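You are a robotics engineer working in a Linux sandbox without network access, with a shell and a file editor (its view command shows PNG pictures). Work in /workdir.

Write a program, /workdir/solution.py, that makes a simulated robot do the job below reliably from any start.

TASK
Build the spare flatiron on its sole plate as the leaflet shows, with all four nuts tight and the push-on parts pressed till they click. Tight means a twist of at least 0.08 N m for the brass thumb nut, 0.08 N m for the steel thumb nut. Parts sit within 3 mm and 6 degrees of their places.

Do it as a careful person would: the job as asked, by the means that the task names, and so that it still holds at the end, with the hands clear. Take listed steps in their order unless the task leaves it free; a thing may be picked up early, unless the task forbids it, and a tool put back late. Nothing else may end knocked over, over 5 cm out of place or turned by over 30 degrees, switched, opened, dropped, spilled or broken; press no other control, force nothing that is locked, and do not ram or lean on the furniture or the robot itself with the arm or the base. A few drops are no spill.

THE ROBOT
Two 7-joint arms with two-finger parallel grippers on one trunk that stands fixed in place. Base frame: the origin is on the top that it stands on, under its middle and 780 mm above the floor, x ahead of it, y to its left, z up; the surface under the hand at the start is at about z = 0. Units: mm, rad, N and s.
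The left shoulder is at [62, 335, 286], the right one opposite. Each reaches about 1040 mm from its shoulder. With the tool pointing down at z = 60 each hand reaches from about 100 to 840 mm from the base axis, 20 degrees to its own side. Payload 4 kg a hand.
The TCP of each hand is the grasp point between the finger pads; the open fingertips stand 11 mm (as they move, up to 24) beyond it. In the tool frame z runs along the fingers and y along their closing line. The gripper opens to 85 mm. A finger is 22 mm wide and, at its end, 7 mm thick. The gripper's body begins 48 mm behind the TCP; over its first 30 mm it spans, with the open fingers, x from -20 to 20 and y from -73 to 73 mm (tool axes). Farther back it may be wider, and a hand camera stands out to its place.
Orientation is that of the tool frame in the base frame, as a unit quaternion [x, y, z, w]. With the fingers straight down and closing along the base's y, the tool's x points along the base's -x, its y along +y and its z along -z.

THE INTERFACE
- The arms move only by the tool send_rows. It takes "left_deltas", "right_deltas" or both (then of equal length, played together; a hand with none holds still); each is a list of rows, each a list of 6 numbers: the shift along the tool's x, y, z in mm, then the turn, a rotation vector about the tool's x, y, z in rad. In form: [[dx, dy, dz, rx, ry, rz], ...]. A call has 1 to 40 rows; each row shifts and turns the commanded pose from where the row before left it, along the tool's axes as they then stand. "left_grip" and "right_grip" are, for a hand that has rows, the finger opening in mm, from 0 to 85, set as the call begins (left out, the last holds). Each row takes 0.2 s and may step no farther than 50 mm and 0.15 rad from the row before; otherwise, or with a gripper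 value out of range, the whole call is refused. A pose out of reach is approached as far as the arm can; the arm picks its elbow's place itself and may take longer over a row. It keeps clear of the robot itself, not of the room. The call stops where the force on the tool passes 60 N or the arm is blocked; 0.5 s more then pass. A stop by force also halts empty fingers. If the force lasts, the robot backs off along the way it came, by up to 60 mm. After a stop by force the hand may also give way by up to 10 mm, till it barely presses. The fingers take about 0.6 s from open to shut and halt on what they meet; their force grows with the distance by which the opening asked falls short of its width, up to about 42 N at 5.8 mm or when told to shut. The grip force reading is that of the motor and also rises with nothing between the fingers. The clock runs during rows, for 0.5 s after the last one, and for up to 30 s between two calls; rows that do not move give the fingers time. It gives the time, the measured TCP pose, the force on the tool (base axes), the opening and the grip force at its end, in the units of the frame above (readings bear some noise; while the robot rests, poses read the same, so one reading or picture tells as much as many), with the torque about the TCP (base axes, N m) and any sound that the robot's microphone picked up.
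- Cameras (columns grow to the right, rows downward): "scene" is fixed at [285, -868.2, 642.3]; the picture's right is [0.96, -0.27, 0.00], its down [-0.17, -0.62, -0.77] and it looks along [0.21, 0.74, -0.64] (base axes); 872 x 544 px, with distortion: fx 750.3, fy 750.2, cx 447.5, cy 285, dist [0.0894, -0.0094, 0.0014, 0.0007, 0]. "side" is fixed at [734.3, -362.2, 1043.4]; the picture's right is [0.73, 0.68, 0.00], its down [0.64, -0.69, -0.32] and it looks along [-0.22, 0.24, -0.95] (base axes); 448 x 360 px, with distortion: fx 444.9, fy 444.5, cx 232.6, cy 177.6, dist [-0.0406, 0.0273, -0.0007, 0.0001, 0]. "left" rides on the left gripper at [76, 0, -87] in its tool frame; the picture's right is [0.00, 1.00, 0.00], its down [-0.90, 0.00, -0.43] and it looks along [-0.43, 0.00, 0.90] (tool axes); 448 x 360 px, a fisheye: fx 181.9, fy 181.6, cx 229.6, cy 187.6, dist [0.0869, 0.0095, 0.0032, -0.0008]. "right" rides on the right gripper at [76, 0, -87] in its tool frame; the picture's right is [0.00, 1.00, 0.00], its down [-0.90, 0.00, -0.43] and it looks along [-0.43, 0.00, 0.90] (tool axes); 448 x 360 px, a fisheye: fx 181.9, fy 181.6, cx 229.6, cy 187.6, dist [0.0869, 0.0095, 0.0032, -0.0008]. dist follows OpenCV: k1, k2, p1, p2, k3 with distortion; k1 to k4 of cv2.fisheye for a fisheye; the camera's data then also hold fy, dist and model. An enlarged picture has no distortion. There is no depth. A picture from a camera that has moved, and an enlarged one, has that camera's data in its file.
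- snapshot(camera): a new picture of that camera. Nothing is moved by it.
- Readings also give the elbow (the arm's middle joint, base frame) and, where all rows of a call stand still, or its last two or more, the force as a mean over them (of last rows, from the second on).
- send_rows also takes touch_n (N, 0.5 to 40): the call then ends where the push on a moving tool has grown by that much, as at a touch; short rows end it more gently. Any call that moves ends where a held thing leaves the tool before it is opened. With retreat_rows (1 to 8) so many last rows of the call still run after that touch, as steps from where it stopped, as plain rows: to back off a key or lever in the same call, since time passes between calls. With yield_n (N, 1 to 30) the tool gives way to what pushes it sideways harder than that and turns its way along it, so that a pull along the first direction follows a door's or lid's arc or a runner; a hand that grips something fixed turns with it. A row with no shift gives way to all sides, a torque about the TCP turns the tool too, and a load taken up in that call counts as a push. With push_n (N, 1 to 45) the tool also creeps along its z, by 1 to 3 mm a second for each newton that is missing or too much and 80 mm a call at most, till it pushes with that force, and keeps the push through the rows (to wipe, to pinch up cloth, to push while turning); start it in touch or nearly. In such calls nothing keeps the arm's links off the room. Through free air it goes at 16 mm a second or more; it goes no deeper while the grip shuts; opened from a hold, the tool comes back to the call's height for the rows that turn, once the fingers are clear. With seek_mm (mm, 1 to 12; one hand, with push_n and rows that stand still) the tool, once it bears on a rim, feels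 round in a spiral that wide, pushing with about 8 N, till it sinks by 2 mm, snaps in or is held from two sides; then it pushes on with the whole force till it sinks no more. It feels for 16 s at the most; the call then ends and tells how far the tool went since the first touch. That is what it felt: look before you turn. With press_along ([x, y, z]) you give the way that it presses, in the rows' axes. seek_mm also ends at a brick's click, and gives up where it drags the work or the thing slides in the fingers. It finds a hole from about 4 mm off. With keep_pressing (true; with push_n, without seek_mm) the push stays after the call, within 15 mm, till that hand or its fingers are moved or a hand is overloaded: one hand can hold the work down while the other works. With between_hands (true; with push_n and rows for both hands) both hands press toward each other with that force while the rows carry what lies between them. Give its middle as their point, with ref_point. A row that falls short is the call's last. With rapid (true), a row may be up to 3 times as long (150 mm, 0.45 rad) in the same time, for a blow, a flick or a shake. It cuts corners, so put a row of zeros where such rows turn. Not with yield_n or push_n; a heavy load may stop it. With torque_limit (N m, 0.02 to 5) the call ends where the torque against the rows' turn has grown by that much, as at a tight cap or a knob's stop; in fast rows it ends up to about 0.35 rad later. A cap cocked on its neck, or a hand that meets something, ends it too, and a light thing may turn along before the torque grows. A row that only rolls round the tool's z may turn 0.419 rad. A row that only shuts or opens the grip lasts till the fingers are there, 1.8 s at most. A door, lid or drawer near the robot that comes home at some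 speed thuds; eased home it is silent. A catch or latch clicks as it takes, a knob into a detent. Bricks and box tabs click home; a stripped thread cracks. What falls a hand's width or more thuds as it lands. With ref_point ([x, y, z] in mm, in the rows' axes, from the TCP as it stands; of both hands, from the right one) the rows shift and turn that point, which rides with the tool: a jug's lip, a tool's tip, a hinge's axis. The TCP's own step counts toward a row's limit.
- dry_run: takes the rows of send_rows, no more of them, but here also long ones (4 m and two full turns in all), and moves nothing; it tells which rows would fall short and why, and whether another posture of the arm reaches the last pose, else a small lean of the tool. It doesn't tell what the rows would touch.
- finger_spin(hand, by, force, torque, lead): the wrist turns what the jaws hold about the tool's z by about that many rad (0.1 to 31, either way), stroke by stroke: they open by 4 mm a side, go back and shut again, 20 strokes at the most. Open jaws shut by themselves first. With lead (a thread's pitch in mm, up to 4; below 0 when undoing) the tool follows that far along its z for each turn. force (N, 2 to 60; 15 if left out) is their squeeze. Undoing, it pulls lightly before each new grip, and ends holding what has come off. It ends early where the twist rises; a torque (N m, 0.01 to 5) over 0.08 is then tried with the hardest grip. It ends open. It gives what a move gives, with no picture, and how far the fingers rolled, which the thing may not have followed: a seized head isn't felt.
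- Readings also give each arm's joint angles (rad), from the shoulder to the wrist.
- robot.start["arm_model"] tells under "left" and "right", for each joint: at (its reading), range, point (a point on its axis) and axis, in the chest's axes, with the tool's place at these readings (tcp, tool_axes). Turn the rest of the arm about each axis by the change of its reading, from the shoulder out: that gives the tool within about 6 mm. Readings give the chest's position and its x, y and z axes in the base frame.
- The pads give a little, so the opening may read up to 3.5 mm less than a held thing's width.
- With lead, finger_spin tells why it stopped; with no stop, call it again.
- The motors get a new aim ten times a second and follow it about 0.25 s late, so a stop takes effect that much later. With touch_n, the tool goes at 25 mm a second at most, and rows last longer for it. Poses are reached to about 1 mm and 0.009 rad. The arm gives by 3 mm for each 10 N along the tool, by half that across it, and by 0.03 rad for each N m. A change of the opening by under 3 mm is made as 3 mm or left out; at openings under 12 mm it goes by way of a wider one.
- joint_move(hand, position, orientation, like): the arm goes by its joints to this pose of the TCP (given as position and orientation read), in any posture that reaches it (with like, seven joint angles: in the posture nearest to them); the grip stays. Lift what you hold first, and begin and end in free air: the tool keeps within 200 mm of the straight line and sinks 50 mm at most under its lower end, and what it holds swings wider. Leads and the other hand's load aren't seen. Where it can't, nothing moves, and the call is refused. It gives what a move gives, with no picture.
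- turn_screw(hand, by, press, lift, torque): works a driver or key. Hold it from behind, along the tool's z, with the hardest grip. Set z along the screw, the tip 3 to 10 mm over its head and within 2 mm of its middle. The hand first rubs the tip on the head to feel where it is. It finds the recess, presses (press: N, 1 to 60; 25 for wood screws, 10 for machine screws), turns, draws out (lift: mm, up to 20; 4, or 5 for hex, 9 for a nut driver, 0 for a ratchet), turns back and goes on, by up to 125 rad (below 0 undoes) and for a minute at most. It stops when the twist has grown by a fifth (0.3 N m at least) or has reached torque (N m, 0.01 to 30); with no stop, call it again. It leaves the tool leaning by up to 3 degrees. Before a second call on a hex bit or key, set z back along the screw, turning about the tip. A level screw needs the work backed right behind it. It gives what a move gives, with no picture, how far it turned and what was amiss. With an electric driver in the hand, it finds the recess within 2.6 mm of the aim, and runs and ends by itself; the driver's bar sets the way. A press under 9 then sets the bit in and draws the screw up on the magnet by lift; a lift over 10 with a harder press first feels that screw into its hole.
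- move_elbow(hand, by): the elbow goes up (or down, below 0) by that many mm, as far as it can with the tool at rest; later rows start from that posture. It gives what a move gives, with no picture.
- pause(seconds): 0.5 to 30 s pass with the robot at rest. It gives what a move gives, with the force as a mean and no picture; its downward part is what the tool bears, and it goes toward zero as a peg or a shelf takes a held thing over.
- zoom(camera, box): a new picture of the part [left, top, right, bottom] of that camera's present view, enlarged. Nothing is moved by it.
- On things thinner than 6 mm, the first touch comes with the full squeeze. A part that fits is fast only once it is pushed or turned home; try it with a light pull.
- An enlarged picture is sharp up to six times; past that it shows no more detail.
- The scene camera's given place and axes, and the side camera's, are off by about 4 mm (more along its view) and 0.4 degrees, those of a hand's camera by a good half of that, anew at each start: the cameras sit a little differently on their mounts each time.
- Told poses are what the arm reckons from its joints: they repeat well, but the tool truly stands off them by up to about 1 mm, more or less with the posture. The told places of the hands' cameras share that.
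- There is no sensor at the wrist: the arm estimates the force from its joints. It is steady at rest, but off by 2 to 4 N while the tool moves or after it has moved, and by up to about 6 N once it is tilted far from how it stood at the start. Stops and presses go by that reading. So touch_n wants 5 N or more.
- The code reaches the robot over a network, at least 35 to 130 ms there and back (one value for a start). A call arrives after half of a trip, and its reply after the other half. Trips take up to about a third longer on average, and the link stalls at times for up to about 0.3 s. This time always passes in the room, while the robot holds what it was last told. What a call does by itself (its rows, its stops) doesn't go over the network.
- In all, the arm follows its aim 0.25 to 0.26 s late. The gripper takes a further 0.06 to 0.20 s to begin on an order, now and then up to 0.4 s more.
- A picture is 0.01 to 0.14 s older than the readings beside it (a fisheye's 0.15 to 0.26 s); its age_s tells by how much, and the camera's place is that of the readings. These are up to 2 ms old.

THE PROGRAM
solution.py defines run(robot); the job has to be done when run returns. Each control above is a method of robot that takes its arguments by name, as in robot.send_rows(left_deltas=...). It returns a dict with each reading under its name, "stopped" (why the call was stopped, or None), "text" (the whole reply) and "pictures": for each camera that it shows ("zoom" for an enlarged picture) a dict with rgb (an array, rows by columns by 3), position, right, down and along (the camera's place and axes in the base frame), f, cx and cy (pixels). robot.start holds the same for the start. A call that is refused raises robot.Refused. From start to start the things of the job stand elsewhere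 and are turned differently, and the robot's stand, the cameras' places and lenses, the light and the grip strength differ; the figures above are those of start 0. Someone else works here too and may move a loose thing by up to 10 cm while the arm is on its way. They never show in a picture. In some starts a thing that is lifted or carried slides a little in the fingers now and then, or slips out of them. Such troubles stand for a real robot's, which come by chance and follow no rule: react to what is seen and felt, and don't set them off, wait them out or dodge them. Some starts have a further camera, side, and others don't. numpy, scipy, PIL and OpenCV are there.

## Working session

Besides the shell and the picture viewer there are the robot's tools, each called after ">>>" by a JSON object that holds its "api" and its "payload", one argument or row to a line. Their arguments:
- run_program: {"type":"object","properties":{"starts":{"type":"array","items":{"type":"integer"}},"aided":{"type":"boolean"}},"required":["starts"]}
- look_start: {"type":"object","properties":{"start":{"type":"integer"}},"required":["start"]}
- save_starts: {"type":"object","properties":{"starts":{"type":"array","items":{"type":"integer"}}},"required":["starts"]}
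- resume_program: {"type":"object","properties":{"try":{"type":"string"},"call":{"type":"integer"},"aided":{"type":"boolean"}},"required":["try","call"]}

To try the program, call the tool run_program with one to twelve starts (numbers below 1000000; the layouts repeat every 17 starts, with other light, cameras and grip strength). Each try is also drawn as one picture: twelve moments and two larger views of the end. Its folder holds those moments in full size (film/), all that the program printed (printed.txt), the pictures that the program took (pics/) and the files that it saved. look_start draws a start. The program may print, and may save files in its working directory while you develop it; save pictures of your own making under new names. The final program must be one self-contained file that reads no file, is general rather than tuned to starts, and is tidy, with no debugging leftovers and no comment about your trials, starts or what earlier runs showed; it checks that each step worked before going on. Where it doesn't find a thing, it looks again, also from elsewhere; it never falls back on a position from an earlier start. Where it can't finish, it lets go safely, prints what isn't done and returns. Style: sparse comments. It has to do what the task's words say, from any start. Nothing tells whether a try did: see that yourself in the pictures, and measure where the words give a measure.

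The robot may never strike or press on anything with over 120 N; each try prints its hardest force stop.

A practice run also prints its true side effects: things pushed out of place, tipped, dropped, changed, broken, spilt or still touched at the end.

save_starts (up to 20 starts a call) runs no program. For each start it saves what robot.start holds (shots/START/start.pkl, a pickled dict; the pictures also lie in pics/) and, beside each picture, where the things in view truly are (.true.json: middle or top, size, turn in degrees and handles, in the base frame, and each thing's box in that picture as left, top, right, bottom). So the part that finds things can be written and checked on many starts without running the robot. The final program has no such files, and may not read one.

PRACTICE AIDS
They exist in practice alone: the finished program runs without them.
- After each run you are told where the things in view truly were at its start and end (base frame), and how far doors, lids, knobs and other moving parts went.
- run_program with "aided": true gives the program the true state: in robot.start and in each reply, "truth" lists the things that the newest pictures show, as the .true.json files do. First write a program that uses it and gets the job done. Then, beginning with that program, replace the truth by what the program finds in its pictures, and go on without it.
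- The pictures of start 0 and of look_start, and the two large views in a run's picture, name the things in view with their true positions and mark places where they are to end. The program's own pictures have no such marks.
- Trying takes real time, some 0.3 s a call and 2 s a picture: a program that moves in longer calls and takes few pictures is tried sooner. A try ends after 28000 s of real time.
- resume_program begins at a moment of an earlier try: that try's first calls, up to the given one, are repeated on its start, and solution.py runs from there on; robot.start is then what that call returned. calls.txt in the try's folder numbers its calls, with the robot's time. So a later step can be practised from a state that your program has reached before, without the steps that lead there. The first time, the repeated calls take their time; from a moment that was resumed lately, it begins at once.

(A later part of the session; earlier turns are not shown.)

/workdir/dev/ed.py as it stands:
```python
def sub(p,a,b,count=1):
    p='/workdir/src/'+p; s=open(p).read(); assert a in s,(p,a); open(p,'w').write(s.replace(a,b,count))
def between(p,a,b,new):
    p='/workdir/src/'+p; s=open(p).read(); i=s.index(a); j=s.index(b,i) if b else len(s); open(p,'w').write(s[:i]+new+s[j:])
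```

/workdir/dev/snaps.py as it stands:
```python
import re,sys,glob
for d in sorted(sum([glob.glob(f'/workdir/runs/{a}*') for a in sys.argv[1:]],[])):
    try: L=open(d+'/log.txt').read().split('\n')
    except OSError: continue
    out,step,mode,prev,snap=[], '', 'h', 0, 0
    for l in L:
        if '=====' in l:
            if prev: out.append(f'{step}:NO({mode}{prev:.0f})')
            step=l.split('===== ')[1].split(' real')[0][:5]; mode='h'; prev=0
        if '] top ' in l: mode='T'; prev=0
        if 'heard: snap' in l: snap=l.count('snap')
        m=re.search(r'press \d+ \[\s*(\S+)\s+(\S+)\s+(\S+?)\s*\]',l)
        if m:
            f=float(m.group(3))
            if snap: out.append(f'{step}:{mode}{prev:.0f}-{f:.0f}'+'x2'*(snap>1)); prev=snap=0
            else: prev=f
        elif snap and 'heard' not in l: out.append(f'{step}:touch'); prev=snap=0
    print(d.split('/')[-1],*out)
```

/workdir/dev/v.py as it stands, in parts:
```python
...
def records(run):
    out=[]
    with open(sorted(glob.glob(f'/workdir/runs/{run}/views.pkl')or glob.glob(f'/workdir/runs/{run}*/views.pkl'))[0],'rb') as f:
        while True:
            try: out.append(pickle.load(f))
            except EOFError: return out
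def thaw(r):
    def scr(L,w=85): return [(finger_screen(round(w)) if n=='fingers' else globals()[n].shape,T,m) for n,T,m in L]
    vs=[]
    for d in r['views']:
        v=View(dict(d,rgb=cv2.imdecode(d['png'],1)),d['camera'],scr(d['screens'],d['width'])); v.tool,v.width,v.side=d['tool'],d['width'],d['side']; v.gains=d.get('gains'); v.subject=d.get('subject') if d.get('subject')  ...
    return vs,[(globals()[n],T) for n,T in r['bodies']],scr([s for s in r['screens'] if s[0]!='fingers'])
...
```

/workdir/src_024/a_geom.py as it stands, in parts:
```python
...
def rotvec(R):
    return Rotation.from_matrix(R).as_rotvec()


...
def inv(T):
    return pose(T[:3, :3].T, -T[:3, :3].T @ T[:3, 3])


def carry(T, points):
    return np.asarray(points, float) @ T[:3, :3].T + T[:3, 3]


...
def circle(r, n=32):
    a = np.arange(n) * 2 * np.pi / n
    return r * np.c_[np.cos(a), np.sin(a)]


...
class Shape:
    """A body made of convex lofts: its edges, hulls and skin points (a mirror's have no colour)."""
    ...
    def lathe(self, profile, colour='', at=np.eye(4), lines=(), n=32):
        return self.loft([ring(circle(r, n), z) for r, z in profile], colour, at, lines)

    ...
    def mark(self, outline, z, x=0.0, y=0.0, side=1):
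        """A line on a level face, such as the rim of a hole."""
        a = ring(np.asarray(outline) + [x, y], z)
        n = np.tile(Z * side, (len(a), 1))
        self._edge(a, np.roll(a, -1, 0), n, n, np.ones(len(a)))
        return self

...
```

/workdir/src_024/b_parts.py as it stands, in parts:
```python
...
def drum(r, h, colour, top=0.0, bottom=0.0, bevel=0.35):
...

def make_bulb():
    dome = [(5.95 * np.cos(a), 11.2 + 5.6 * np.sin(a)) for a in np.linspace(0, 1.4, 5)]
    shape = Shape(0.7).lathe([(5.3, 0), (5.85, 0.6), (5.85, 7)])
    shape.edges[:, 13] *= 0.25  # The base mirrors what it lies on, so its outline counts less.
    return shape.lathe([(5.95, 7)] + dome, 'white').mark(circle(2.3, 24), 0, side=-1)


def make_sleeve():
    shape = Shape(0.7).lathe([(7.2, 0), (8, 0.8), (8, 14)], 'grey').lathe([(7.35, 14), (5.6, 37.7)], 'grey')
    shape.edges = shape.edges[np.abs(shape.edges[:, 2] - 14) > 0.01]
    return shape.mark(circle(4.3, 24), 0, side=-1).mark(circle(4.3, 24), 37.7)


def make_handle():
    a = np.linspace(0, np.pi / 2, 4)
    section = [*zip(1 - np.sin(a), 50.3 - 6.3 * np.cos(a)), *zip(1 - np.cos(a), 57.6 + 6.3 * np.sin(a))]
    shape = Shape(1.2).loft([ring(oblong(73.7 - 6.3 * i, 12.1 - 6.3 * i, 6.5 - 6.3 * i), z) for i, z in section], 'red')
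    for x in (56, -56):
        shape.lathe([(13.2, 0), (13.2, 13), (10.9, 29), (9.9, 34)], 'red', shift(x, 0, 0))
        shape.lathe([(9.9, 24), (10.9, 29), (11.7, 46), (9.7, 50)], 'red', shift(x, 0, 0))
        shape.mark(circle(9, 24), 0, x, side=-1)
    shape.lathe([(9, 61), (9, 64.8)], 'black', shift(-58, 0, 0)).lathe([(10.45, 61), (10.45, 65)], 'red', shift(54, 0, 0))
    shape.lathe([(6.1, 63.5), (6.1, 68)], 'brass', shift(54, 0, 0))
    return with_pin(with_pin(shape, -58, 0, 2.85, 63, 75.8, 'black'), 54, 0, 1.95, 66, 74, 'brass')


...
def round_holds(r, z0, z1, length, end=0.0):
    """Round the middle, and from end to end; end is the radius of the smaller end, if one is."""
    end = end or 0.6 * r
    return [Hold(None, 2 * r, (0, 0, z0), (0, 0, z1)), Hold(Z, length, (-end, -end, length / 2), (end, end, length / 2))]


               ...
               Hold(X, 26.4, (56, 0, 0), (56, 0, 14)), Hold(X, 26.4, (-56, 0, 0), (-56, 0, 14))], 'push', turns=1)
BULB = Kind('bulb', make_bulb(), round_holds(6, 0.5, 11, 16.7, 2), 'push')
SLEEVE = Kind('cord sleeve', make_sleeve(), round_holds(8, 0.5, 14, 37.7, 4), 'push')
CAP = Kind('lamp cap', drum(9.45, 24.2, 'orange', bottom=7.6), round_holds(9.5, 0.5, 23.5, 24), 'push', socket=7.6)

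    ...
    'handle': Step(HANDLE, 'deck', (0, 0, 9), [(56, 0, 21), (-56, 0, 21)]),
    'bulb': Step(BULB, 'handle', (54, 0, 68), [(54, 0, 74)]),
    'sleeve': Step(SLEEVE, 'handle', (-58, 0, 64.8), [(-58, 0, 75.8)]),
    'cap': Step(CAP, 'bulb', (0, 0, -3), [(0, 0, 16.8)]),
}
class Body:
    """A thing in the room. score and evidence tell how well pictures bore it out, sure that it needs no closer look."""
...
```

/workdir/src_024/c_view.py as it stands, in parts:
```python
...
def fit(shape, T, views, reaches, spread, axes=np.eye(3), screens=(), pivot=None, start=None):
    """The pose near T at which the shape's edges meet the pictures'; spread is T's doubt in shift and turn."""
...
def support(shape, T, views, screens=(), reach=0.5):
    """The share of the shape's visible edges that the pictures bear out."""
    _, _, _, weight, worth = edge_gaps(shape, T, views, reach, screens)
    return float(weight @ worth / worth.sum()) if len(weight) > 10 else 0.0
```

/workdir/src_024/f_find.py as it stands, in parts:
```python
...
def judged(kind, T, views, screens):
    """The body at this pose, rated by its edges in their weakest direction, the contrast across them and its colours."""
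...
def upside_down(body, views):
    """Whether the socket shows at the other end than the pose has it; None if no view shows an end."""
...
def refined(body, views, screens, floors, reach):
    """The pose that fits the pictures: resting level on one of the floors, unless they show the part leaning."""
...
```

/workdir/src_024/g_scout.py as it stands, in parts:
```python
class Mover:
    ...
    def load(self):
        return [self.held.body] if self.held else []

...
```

View /workdir/pics/s.png

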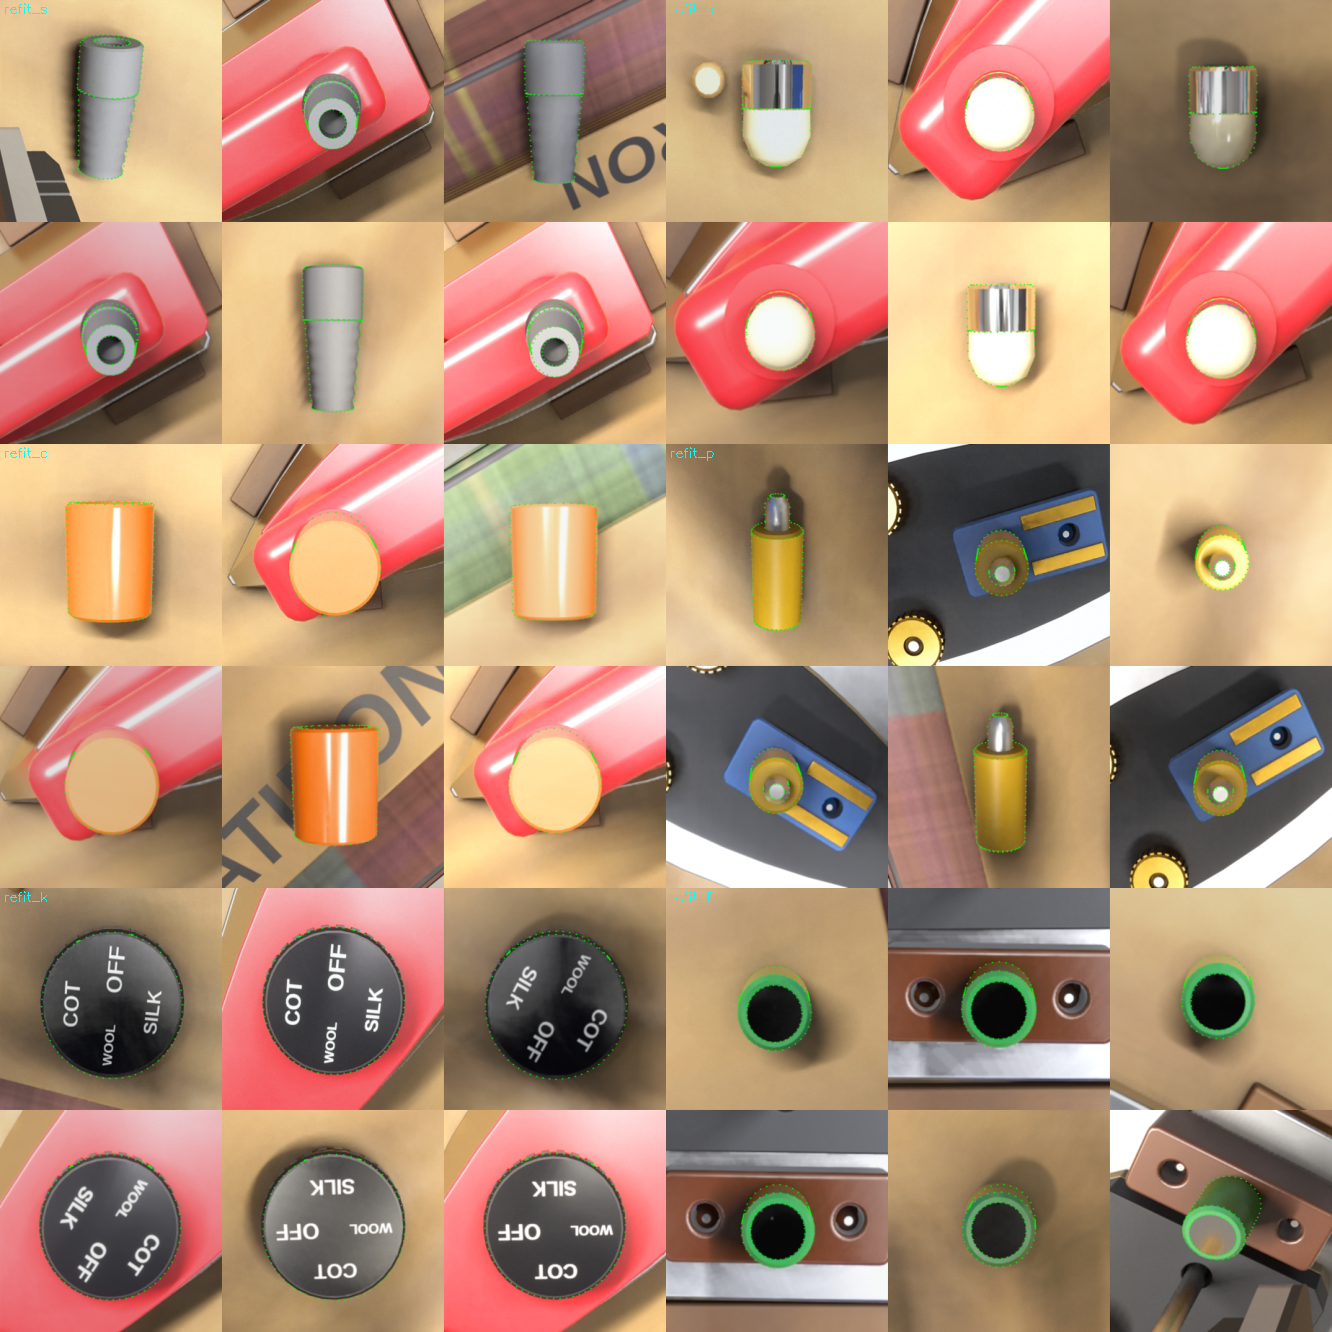

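```bash
cd /workdir && python3 -c "
from PIL import Image
for n in 'abc': print(Image.open(f'pics/leaflet_{n}.png').size)"; python3 - <<'EOF'
import json
d=json.load(open('/workdir/shots/0/pics/000_scene.true.json'))
print(json.dumps(d)[:2500])
EOF
```

```text
(1250, 1100)
(1250, 1100)
(2400, 650)
{"time_s": 0.0, "things": [{"name": "beige heating element", "centre": [244.0, -152.0, 18.0], "size": [133.0, 56.0, 4.0], "yaw": 45.0, "tilt": 0, "foot_top_z": [16.0, 20.0], "box": [203, 284, 297, 361]}, {"name": "black pressure plate", "centre": [304.0, -212.0, 20.0], "size": [133.0, 56.0, 7.0], "yaw": 45.0, "tilt": 0, "foot_top_z": [16.0, 23.0], "box": [259, 304, 352, 388]}, {"name": "white ceramic spacer", "centre": [337.0, -335.0, 13.0], "size": [14.0, 14.0, 8.0], "yaw": 78.0, "tilt": 0, "foot_top_z": [9.0, 17.0], "box": [354, 410, 368, 425]}, {"name": "blue thermostat", "centre": [603.0, -173.0, 18.0], "size": [38.0, 18.0, 18.0], "yaw": -135.0, "tilt": 0, "foot_top_z": [9.0, 27.0], "box": [527, 268, 550, 293]}, {"name": "brown terminal block", "centre": [228.0, -281.0, 19.0], "size": [16.0, 42.0, 19.0], "yaw": 79.0, "tilt": 0, "foot_top_z": [9.0, 28.0], "box": [231, 390, 273, 412]}, {"name": "shiny iron cover", "centre": [618.0, 200.0, 29.0], "size": [197.0, 86.0, 40.0], "yaw": 45.0, "tilt": 0, "foot_top_z": [9.0, 49.0], "box": [416, 103, 495, 177]}, {"name": "red iron deck", "centre": [677.0, 125.0, 21.0], "size": [168.0, 58.0, 9.0], "yaw": 45.0, "tilt": 0, "foot_top_z": [16.0, 25.0], "box": [476, 129, 543, 186]}, {"name": "brass thumb nut", "centre": [342.0, -425.0, 7.0], "size": [16.0, 16.0, 10.0], "yaw": -43.0, "tilt": 90, "foot_top_z": [-3.0, 18.0], "box": [374, 479, 393, 498]}, {"name": "brass thumb nut", "centre": [473.0, -131.0, 14.0], "size": [16.0, 16.0, 10.0],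 "yaw": -100.0, "tilt": 0, "foot_top_z": [9.0, 19.0], "box": [427, 271, 441, 284]}, {"name": "yellow spindle", "centre": [264.0, -375.0, 6.0], "size": [12.0, 12.0, 30.0], "yaw": 78.0, "tilt": 90, "foot_top_z": [-2.0, 14.0], "box": [282, 460, 313, 474]}, {"name": "green thermal fuse", "centre": [525.0, -243.0, 16.0], "size": [12.0, 12.0, 14.0], "yaw": -163.0, "tilt": 0, "foot_top_z": [9.0, 23.0], "box": [494, 318, 505, 333]}, {"name": "steel thumb nut", "centre": [392.0, -366.0, 15.0], "size": [17.0, 17.0, 12.0], "yaw": 103.0, "tilt": 0, "foot_top_z": [9.0, 21.0], "box": [410, 417, 427, 437]}, {"name": "steel thumb nut", "centre": [452.0, -254.0, 15.0], "size": [17.0, 17.0, 12.0], "yaw": 120.0, "tilt": 0, "foot_top_z": [9.0, 21.0], "box": [437, 335, 452, 352]}, {"name": "black temperature knob", "centre": [408.0, -141.0, 15.0], "size": [36.0, 36.0, 12.0], "yaw": -61.0, "tilt": 0, "foot_top_z": [9.0, 21.0], "box": [373, 278, 402, 303]}, {"name": "red iron handle", "centre": [749.0, -26.0
```

View /workdir/pics/leaflet_c.png

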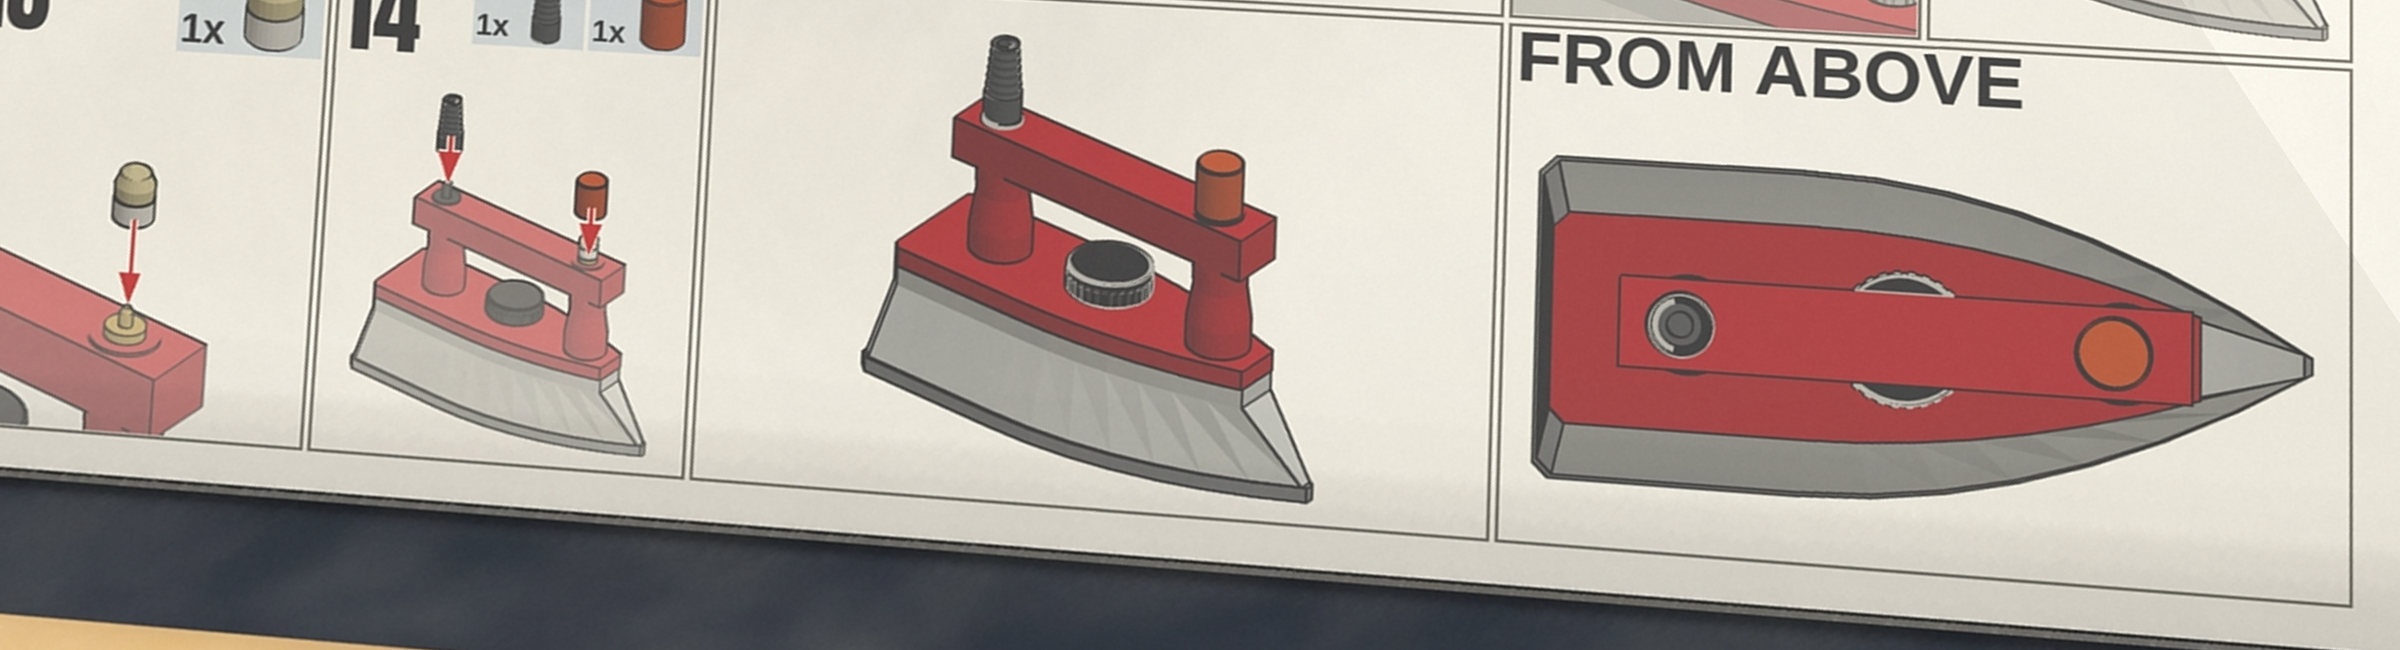

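```bash
cd /workdir && export OMP_NUM_THREADS=1 OPENBLAS_NUM_THREADS=1; cat src/f_find.py | sed -n '/^def refined/,/^def candidates/p' | head -120; sed -n '/^def upside_down/,/^def /p' src/f_find.py; cat > dev/t_models.py <<'EOF'
import sys; sys.argv=['x']
exec(open('/workdir/dev/v.py').read())
D=collections=None
from collections import defaultdict
D=defaultdict(list)
for run in sorted(glob.glob('/workdir/runs/024_start*')+glob.glob('/workdir/runs/023_start[12]*')):
    try: R=records(run.split('/')[-1])
    except Exception: continue
    for r in R:
        t=r['tag']
        if not any(n in t for n in ('bulb','sleeve','cap')) or t.startswith('pins'): continue
        vs,b,s=thaw(r); k,T=b[0]; s=[x for x in s if x[0] is not k.shape]
        if t.startswith('pick'):
            F=refined(Body(k,T),vs,s,np.array([-1,8,15.]),6); j=judged(k,F,vs,s)
            D[t].append([j.score,*(inv(T)@F)[:3,3]])
            if k.socket and abs(F[2,2])<0.7: D['end '+k.name].append([{None:0,False:1,True:-1}[upside_down(j,vs)]])
        elif t.startswith('inspect'):
            F=fit(k.shape,T,vs,(3,2.5,2,1.5,1,.7,.5,.5),[1.5,1.5,3,.02,.02,.02],screens=s)
            D[t].append([support(k.shape,F,vs,s),*(inv(T)@F)[:3,3]])
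        elif t.startswith('held') and vs[0].width>11.5 and (k is not SLEEVE or vs[0].width>14):
            piv=k.holds[0].middle
            A=fit(k.shape,T,vs,(2,1.5,1,.7,.5,.5),[0.6, 0.3, 0.4, 0.006, 0.02, 0.006],pivot=piv)
            B=fit(k.shape,T,vs,(7,5,4,3,2,1.5,1,.7,.5,.5),[2, 0.3, 2, 0.006, 0.15, 0.006],pivot=piv)
            D[t].append([support(k.shape,A,vs),support(k.shape,B,vs),*(carry(B,piv)-carry(A,piv))[[0,2]],np.degrees(rotvec(B[:3,:3]@A[:3,:3].T))[1]])
for t in sorted(D): print(t,len(D[t]),'mean',np.mean(D[t],0),'min',np.min(D[t],0),'max',np.max(D[t],0))
EOF
python3 dev/t_models.py > /tmp/old.txt 2>&1; cat > /tmp/e.py <<'EOF'
exec(open('/workdir/dev/ed.py').read())
between('b_parts.py','def make_bulb():','def make_handle():','''def make_bulb():
    dome = [(6.03 * np.cos(a), 11.8 + 5.5 * np.sin(a)) for a in np.linspace(0, 1.4, 5)]
    shape = Shape(0.7).lathe([(5.3, 0), (6, 0.7), (6, 7.6)])
    shape.edges[:, 13] *= 0.25  # The base mirrors what it lies on, so its outline counts less.
    return shape.lathe([(6.03, 7.6)] + dome, 'white').mark(circle(3.15, 24), 0, side=-1)


def make_sleeve():
    shape = Shape(0.7).lathe([(7.25, 0), (8.03, 0.8), (8.03, 13.2)], 'grey').lathe([(7.65, 13.2), (6, 37.1)], 'grey')
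    shape.edges = shape.edges[np.abs(shape.edges[:, 2] - 13.2) > 0.01]
    return shape.mark(circle(4.55, 24), 0, side=-1).mark(circle(3.4, 24), 37.1)


''')
sub('b_parts.py',"round_holds(6, 0.5, 11, 16.7, 2)","round_holds(6, 0.5, 11.6, 17.2, 2)")
sub('b_parts.py',"round_holds(8, 0.5, 14, 37.7, 4)","round_holds(8, 0.5, 13.2, 37.1, 4)")
sub('b_parts.py',"drum(9.45, 24.2, 'orange', bottom=7.6), round_holds(9.5, 0.5, 23.5, 24), 'push', socket=7.6)","drum(9.77, 24.1, 'orange', bottom=7.85, bevel=0.7), round_holds(9.7, 0.5, 23.5, 24), 'push', socket=7.85)")
sub('b_parts.py',"(54, 0, 68), [(54, 0, 74)]","(54, 0, 67.5), [(54, 0, 74)]")
sub('b_parts.py',"(0, 0, -3), [(0, 0, 16.8)]","(0, 0, -2.5), [(0, 0, 17.3)]")
EOF
cat dev/ed.py; python3 /tmp/e.py; sed -n '/^def make_bulb/,/^def make_handle/p' src/b_parts.py; python3 dev/t_models.py > /tmp/new.txt 2>&1; cat /tmp/old.txt; echo; cat /tmp/new.txt
```

```text
def refined(body, views, screens, floors, reach):
    """The pose that fits the pictures: resting level on one of the floors, unless they show the part leaning."""
    kind, lean = body.kind, min(0.2, 4 / body.kind.radius)
    reaches = [r for r in (6, 4.5, 3, 2, 1.5, 1, 0.7) if r <= reach]
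    free = fit(kind.shape, body.pose, views, reaches, [3, 3, 2, lean, lean, 0.2], screens=screens)
    best = support(kind.shape, free, views, screens) - 0.06, free
    for T in (free, body.pose):
        R, middle = at_rest(kind, T[:3, :3]), carry(T, kind.middle)
        T = min((resting(kind, R, np.r_[middle[:2], z]) for z in floors), key=lambda L: abs(carry(L, kind.middle) - middle)[2])
        T = fit(kind.shape, T, views, reaches[-5:] + [0.5], [3, 3, 0.5, 1e-4, 1e-4, 0.2], screens=screens)
        best = max(best, (support(kind.shape, T, views, screens), T), key=lambda b: b[0])
    T = best[1]
    if kind.turns:
        return T
    R = swing(body.pose[:3, 2], T[:3, 2]) @ body.pose[:3, :3]
    return pose(R, carry(T, kind.middle) - R @ kind.middle)


def turned_over(kind, place, views, heights):
    """The few poses, of all in which such a part can rest near the place, whose edges best meet the pictures'."""
    step, span = 0.9 + kind.radius / 25, 4 + 0.45 * kind.radius
    shifts = np.array([(x, y, z - heights[0]) for x in np.arange(-span, span, step) for y in np.arange(-span, span, step)
                       for z in heights if np.hypot(x, y) < span])
    slides, found = [(view.project(place + shifts) - view.project(place))[:, None] for view in views], []
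    for stencil in [s for s in stencils(kind) if len(heights) > 1 or not s.leaning]:
        n = 1 if stencil.round else int(8 + 1.3 * kind.radius)
        for yaw in np.arange(n) * 2 * np.pi / n:
            T, score = resting(kind, turn(Z, yaw) @ stencil.R, np.r_[place[:2], heights[0]]), np.zeros(len(shifts))
            for view, slide in zip(views, slides):
                e = kind.shape.edges[kind.shape.contour(carry(inv(T), view.eye), 70)]
                points = carry(T, e[:, :3])
                score += view.agreement(points, e[:, 3:6] @ T[:3, :3].T, view.project(points) + slide, 0.45 * step).mean(1)
            found.append((score.max(), moved(T, shifts[score.argmax()])))
    return [T for _, T in sorted(found, key=lambda f: -f[0])[:6 + len(heights)]]


def slid(body, views):
    """Of the poses to which the body could have slid, the one whose edges best meet the pictures'."""
    shifts, found = np.mgrid[-99:100:3, -99:100:3, 0:1].reshape(3, -1).T, []
    for yaw in np.linspace(-0.5, 0.5, 31):
        T, score = moved(body.pose, w=yaw * Z), np.zeros(len(shifts))
        for view in views:
            points, tangents, _ = visible_edges(body.shape, T, view, most=70)
            if len(points):
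                uv = view.project(points + shifts[:, None])
                score += np.mean(view.agreement(points, tangents, uv, 1.4) * view.inside(uv), 1)
        found.append((score.max(), moved(T, shifts[score.argmax()])))
    return max(found, key=lambda f: f[0])[1]


def candidates(kind, poses, focus, views, screens, heights, most):
def upside_down(body, views):
    """Whether the socket shows at the other end than the pose has it; None if no view shows an end."""
    kind, votes = body.kind, []
    rim = Shape(0.3).mark(circle(kind.socket), 0, side=-1)
    for view in views:
        facing = unit(view.eye - body.middle) @ body.pose[:3, 2]
        T = flipped(kind, body.pose) if facing > 0 else body.pose
        if abs(facing) > 0.45 and view.shows(carry(T, rim.edges[:, :3])).mean() > 0.7:
            T = fit(kind.shape, T, [view], (1.5, 1, 0.7, 0.5), [1, 1, 1, 0.01, 0.01, 0.01])
            votes.append(facing * (support(rim, T, [view]) - 0.35))
            say('  end', kind.name, facing, support(rim, T, [view]))  #dev
    return sum(votes) > 0 if votes else None


def refined(body, views, screens, floors, reach):
def sub(p,a,b,count=1):
    p='/workdir/src/'+p; s=open(p).read(); assert a in s,(p,a); open(p,'w').write(s.replace(a,b,count))
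def between(p,a,b,new):
    p='/workdir/src/'+p; s=open(p).read(); i=s.index(a); j=s.index(b,i) if b else len(s); open(p,'w').write(s[:i]+new+s[j:])
def make_bulb():
    dome = [(6.03 * np.cos(a), 11.8 + 5.5 * np.sin(a)) for a in np.linspace(0, 1.4, 5)]
    shape = Shape(0.7).lathe([(5.3, 0), (6, 0.7), (6, 7.6)])
    shape.edges[:, 13] *= 0.25  # The base mirrors what it lies on, so its outline counts less.
    return shape.lathe([(6.03, 7.6)] + dome, 'white').mark(circle(3.15, 24), 0, side=-1)


def make_sleeve():
    shape = Shape(0.7).lathe([(7.25, 0), (8.03, 0.8), (8.03, 13.2)], 'grey').lathe([(7.65, 13.2), (6, 37.1)], 'grey')
    shape.edges = shape.edges[np.abs(shape.edges[:, 2] - 13.2) > 0.01]
    return shape.mark(circle(4.55, 24), 0, side=-1).mark(circle(3.4, 24), 37.1)


def make_handle():
  end lamp cap -0.46 0.72
  end lamp cap -0.48 0.64
  end lamp cap 0.79 0.25
  end lamp cap 0.96 0.27
  end lamp cap 0.49 0.1
  end lamp cap -0.46 0.6
  end lamp cap -0.46 0.67
  end lamp cap -0.46 0.78
  end lamp cap 0.52 0.09
  end lamp cap -0.57 0.75
  end lamp cap -0.45 0.67
  end lamp cap 0.66 0.13
  end lamp cap 0.51 0.08
  end lamp cap -0.47 0.69
  end lamp cap -0.46 0.77
  end lamp cap -0.48 0.71
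end lamp cap 19 mean [0.79] min [0] max [1]
held bulb 21 mean [ 0.68  0.71 -0.45  0.66 -0.62] min [ 0.61  0.67 -0.9  -0.18 -3.33] max [0.77 0.8  0.41 1.2  5.39]
held cord sleeve 29 mean [ 0.64  0.67  0.57 -0.68  0.38] min [ 0.45  0.56 -0.17 -2.11 -9.88] max [0.79 0.79 1.83 2.13 3.77]
held lamp cap 19 mean [ 0.81  0.8  -0.02  0.03  0.04] min [ 0.76  0.77 -0.33 -0.76 -3.  ] max [0.9  0.89 0.45 0.52 4.26]
inspect bulb 29 mean [ 0.83 -0.03  0.01 -0.07] min [ 0.69 -0.1  -0.04 -0.13] max [0.88 0.09 0.04 0.03]
inspect cord sleeve 20 mean [ 0.54 -0.09 -0.05  0.07] min [ 0.46 -1.58 -0.62 -1.03] max [0.58 0.32 0.24 0.84]
inspect lamp cap 22 mean [ 0.77  0.06 -0.03 -0.04] min [ 0.73 -0.43 -0.2  -0.35] max [0.81 0.52 0.13 0.55]
pick bulb 21 mean [ 0.73  0.21 -0.01  0.04] min [ 0.66 -0.93 -0.19 -0.13] max [0.8  0.88 0.08 0.45]
pick cord sleeve 33 mean [ 0.77  0.17  0.   -0.01] min [ 0.66 -0.11 -0.1  -0.43] max [0.86 0.79 0.12 0.7 ]
pick lamp cap 19 mean [0.81 0.09 0.   0.04] min [ 0.75 -0.68 -0.09 -0.09] max [0.86 0.3  0.22 0.2 ]

  end lamp cap -0.45 0.79
  end lamp cap -0.48 0.77
  end lamp cap 0.78 0.25
  end lamp cap 0.95 0.25
  end lamp cap 0.51 0.09
  end lamp cap -0.46 0.69
  end lamp cap -0.46 0.82
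  end lamp cap -0.46 0.66
  end lamp cap 0.52 0.07
  end lamp cap -0.57 0.76
  end lamp cap -0.45 0.74
  end lamp cap 0.68 0.13
  end lamp cap 0.51 0.07
  end lamp cap -0.47 0.82
  end lamp cap -0.46 0.7
  end lamp cap -0.48 0.83
end lamp cap 19 mean [0.79] min [0] max [1]
held bulb 21 mean [ 0.74  0.75 -0.06  0.09 -0.76] min [ 0.65  0.69 -0.65 -0.52 -2.35] max [0.86 0.86 0.31 1.25 3.34]
held cord sleeve 29 mean [ 0.81  0.83 -0.27  0.47 -0.35] min [ 0.76  0.64 -1.19 -1.04 -9.14] max [0.87 0.89 0.46 1.99 1.39]
held lamp cap 19 mean [ 0.88  0.83 -0.02  0.1  -1.45] min [ 0.75  0.71 -1.82 -0.49 -5.27] max [0.95 0.96 0.42 2.83 0.42]
inspect bulb 29 mean [ 0.88  0.07  0.02 -0.8 ] min [ 0.72 -0.19 -0.03 -1.05] max [ 0.92  0.18  0.14 -0.52]
inspect cord sleeve 20 mean [ 0.77  0.    0.1  -3.43] min [ 0.74 -0.52 -0.75 -3.96] max [ 0.81  0.68  0.58 -2.3 ]
inspect lamp cap 22 mean [ 0.88  0.31  0.1  -0.62] min [ 0.81 -0.68 -0.16 -1.29] max [0.93 0.75 0.48 0.09]
pick bulb 21 mean [ 0.73  0.22  0.02 -0.53] min [ 0.66 -0.59 -0.09 -0.8 ] max [ 0.8   0.93  0.25 -0.07]
pick cord sleeve 33 mean [0.81 0.09 0.01 0.21] min [ 0.77 -0.68 -0.11 -0.28] max [0.86 0.95 0.18 0.7 ]
pick lamp cap 19 mean [ 0.84  0.19 -0.01  0.07] min [ 0.7  -0.25 -0.4  -0.71] max [0.88 1.08 0.47 0.72]
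```

```bash
cd /workdir && export OMP_NUM_THREADS=1 OPENBLAS_NUM_THREADS=1; for p in sleeve bulb cap; do echo $p; for r in runs/024_start{17,21,23,26,27,30,31,43}; do sed -n "/===== $p/,/===== [^${p:0:1}]/p" $r/log.txt | grep -E "\] (inspect|touch)" | sed -e 's/^[^]]*\] //' -e 's/\] \[.*/]/' | tr '\n' ' '; echo; done; done; sed -i 's/^for t in sorted(D): print.*/&\nfor t in sorted(D):\n    if t.startswith("held"): print(t,np.sort([d[1]-d[0] for d in D[t]])[-5:])/' dev/t_models.py; python3 dev/t_models.py | tail -3
```

```text
sleeve
touch [-0.19  0.78  1.51] inspect [ 0.03 -0.76  2.83] 
touch [ 0.06 -0.36  1.06] inspect [ 1.34 -1.93  3.93] 
touch [-0.31  0.03  1.4 ] inspect [ 0.17 -1.1   4.11] 
touch [-0.36  0.3   0.49] inspect [-0.82  1.6   4.11] 
touch [0.15 0.1  0.72] inspect [1.28 1.49 4.46] 
touch [-0.06 -0.24  0.87] inspect [ 0.37 -1.27  3.42] 
touch [0.13 0.25 1.82] inspect [ 0.52 -2.04  3.78] 
touch [0.13 0.37 0.99] inspect [-0.9   0.99  4.27] inspect [-0.88  1.24  3.3 ] 
bulb
touch [-0.04  0.04  1.69] inspect [-0.22  0.61  2.07] inspect [-0.07  0.29  0.71] 
touch [0.15 0.07 1.49] inspect [ 0.61 -0.01 -0.51] 
touch [ 0.39 -0.51  2.69] inspect [-0.22 -0.2   1.37] 
touch [0.02 1.11 2.28] inspect [0.01 0.86 2.29] inspect [-0.02  1.27  0.63] 
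touch [-0.03  0.43  2.32] inspect [-0.13  0.09  0.49] 
touch [0.28 0.64 2.12] inspect [-0.27  0.92  2.09] inspect [-0.42  0.77  0.54] 
touch [0.   0.16 1.48] inspect [ 0.04 -0.28  0.41] 
touch [0.21 0.43 2.11] inspect [-0.15  0.28  1.62] inspect [-0.1   0.1   1.09] 
cap
touch [-0.09  0.21  0.58] inspect [ 0.72 -0.65  0.98] 
touch [0.29 0.07 0.77] inspect [ 1.25 -1.72 -0.87] 
touch [-0.17 -0.46  0.97] inspect [-0.41  0.45  0.04] 
touch [-0.13  0.32  0.79] inspect [-0.01 -0.37  0.19] 
touch [-0.29  0.53  0.8 ] inspect [-0.3  -0.64  1.44] inspect [-0.12 -0.34  0.35] 
touch [0.38 0.36 0.67] inspect [ 0.02 -0.37 -0.05] 
touch [-0.18 -0.03  1.19] inspect [ 0.32 -1.38  1.3 ] inspect [ 0.39 -0.69 -0.2 ] 
touch [-0.13  0.21  1.06] inspect [ 0.06 -1.09  1.54] inspect [ 0.3  -0.47 -0.04] 
held bulb [0.03 0.03 0.04 0.04 0.04]
held cord sleeve [0.08 0.09 0.1  0.1  0.1 ]
held lamp cap [0.   0.01 0.01 0.02 0.02]
```

```bash
cd /workdir && for r in runs/024_start{17,21,23,24,26,27,30,31,43,45}; do echo "$(basename $r) $(sed -n '/===== spindle/,/===== block/p' $r/log.txt | grep -E "\] top|press |snap|inspect \[" | sed -E -e 's/^[^]]*\] +//' -e 's/^press ([0-9]+) \[ *[-0-9.]+ +[-0-9.]+ +([-0-9.]+) *\].*/\2/' -e 's/^reply.*snap.*/SNAP/' -e 's/^top .*\] (True|False).*/| \1/' -e 's/^inspect \[ *[-0-9.]+ +[-0-9.]+ +([-0-9.]+) *\].*/h=\1/' | tr '\n' ' ')"; done; echo; for r in runs/023_start*; do echo "$(basename $r) $(sed -n '/===== spindle/,/===== block/p' $r/log.txt | grep -E "\] top|press |snap|inspect \[" | sed -E -e 's/^[^]]*\] +//' -e 's/^press ([0-9]+) \[ *[-0-9.]+ +[-0-9.]+ +([-0-9.]+) *\].*/\2/' -e 's/^reply.*snap.*/SNAP/' -e 's/^top .*/| top/' -e 's/^inspect \[ *[-0-9.]+ +[-0-9.]+ +([-0-9.]+) *\].*/h=\1/' | tr '\n' ' ' | cut -c1-250)"; done; python3 dev/snaps.py 024
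```

```text
024_start17 h=1.37 | False 5.2 13.4 23.7 SNAP 36.5 h=0.31 
024_start21 h=1.08 | False 5.6 13.8 SNAP 23.4 h=-0.66 
024_start23 h=0.87 | False 5. 13.4 SNAP 24.2 h=-0.45 
024_start24 h=1.5 | True 5.3 13.6 SNAP 24.1 h=0.84 
024_start26 h=1.82 | False 7. 12.9 SNAP 23.6 h=0.28 
024_start27 h=1.4 | True 6.5 14.6 SNAP 24.3 h=0.56 
024_start30 h=1.09 | True 6.2 14.1 24.9 SNAP 36. h=-0.4 
024_start31 h=1.1 | False 6. 13.9 24.6 35.9 45.5 SNAP 51.7 h=0.07 
024_start43 h=1.12 | False 4.7 11.8 21. 32.8 43.4 SNAP 54.4 h=0.32 
024_start45 h=2.31 | True 6.3 SNAP 12.8 h=1.11 

023_start18 4.9 10. SNAP 22.1 h=0.24 
023_start19 4.8 9.8 SNAP 20.7 h=-0.48 
023_start20 4.6 9.8 SNAP 22.8 h=0.13 
023_start22 4.6 9.8 SNAP 23.6 h=1.69 
023_start23 4.9 9.6 21.6 h=0.92 | top 5.6 13.7 24.1 37.2 44.7 52.1 h=1.18 | top 6.7 15.2 25.8 36.9 45. 50.6 h=1.73 
023_start25 4.5 10.7 SNAP 21.2 h=-0.53 
023_start26 5.3 10.5 20.1 h=0.65 | top 5.6 13.5 22.7 35.4 44.4 52.2 h=0.52 | top 4.8 11.3 21.7 34.4 44.9 51.1 h=0.55 
023_start28 3.6 9.1 SNAP 21.7 h=-0.09 
023_start29 4.6 8.9 SNAP 20.6 h=0.24 
023_start30 4.1 9.7 22.8 h=2.02 | top 5.6 13.4 24.6 37.6 44.9 51.3 h=2.03 | top 6.2 14.2 25. 36.3 45.1 52.9 h=1.88 
023_start32 6. 10.4 SNAP 21.9 h=-0.32 
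023_start33 4.1 8.9 SNAP 21.8 h=0.63 
024_start17 spind:T24-36 fuse:T15-27 knob:h9-21 handl:T14-26 bulb:T32-41 sleev:h11-20 cap:h8-19
024_start21 spind:T14-23 fuse:T15-24 knob:T26-37 handl:h11-22 bulb:h9-20 sleev:h11-21 cap:h9-20
024_start23 spind:T13-24 fuse:h11-16 knob:T25-37 handl:T27-37 bulb:h8-19 sleev:h10-23 cap:h8-19
024_start24 spind:T14-24 fuse:h11-17 knob:T26-36 handl:T14-25 bulb:h9-20 sleev:h11-21 cap:h10-20
024_start26 spind:T13-24 fuse:h11-16 knob:T25-34 handl:T26-39 bulb:T22-31 sleev:h10-21 cap:h10-22
024_start27 spind:T15-24 fuse:h10-20 knob:T26-38 handl:h10-22 bulb:h10-18 sleev:h10-23 cap:T20-30
024_start30 spind:T25-36 fuse:h10-17 knob:h9-21 handl:T14-26 bulb:T23-31 sleev:h10-24 cap:h8-20
024_start31 spind:T46-52 fuse:T15-25 knob:T25-37 handl:T24-35 bulb:h8-19 sleev:h11-22 cap:T23-31
024_start35
024_start37
024_start43 spind:T43-54 fuse:T16-25 knob:h9-20 handl:T14-27 bulb:T23-33 sleev:T15-26 cap:T23-30
024_start45 spind:T6-13 fuse:h11-18 knob:T24-37 handl:h9-22 bulb:T11-20 sleev:h10-24
```

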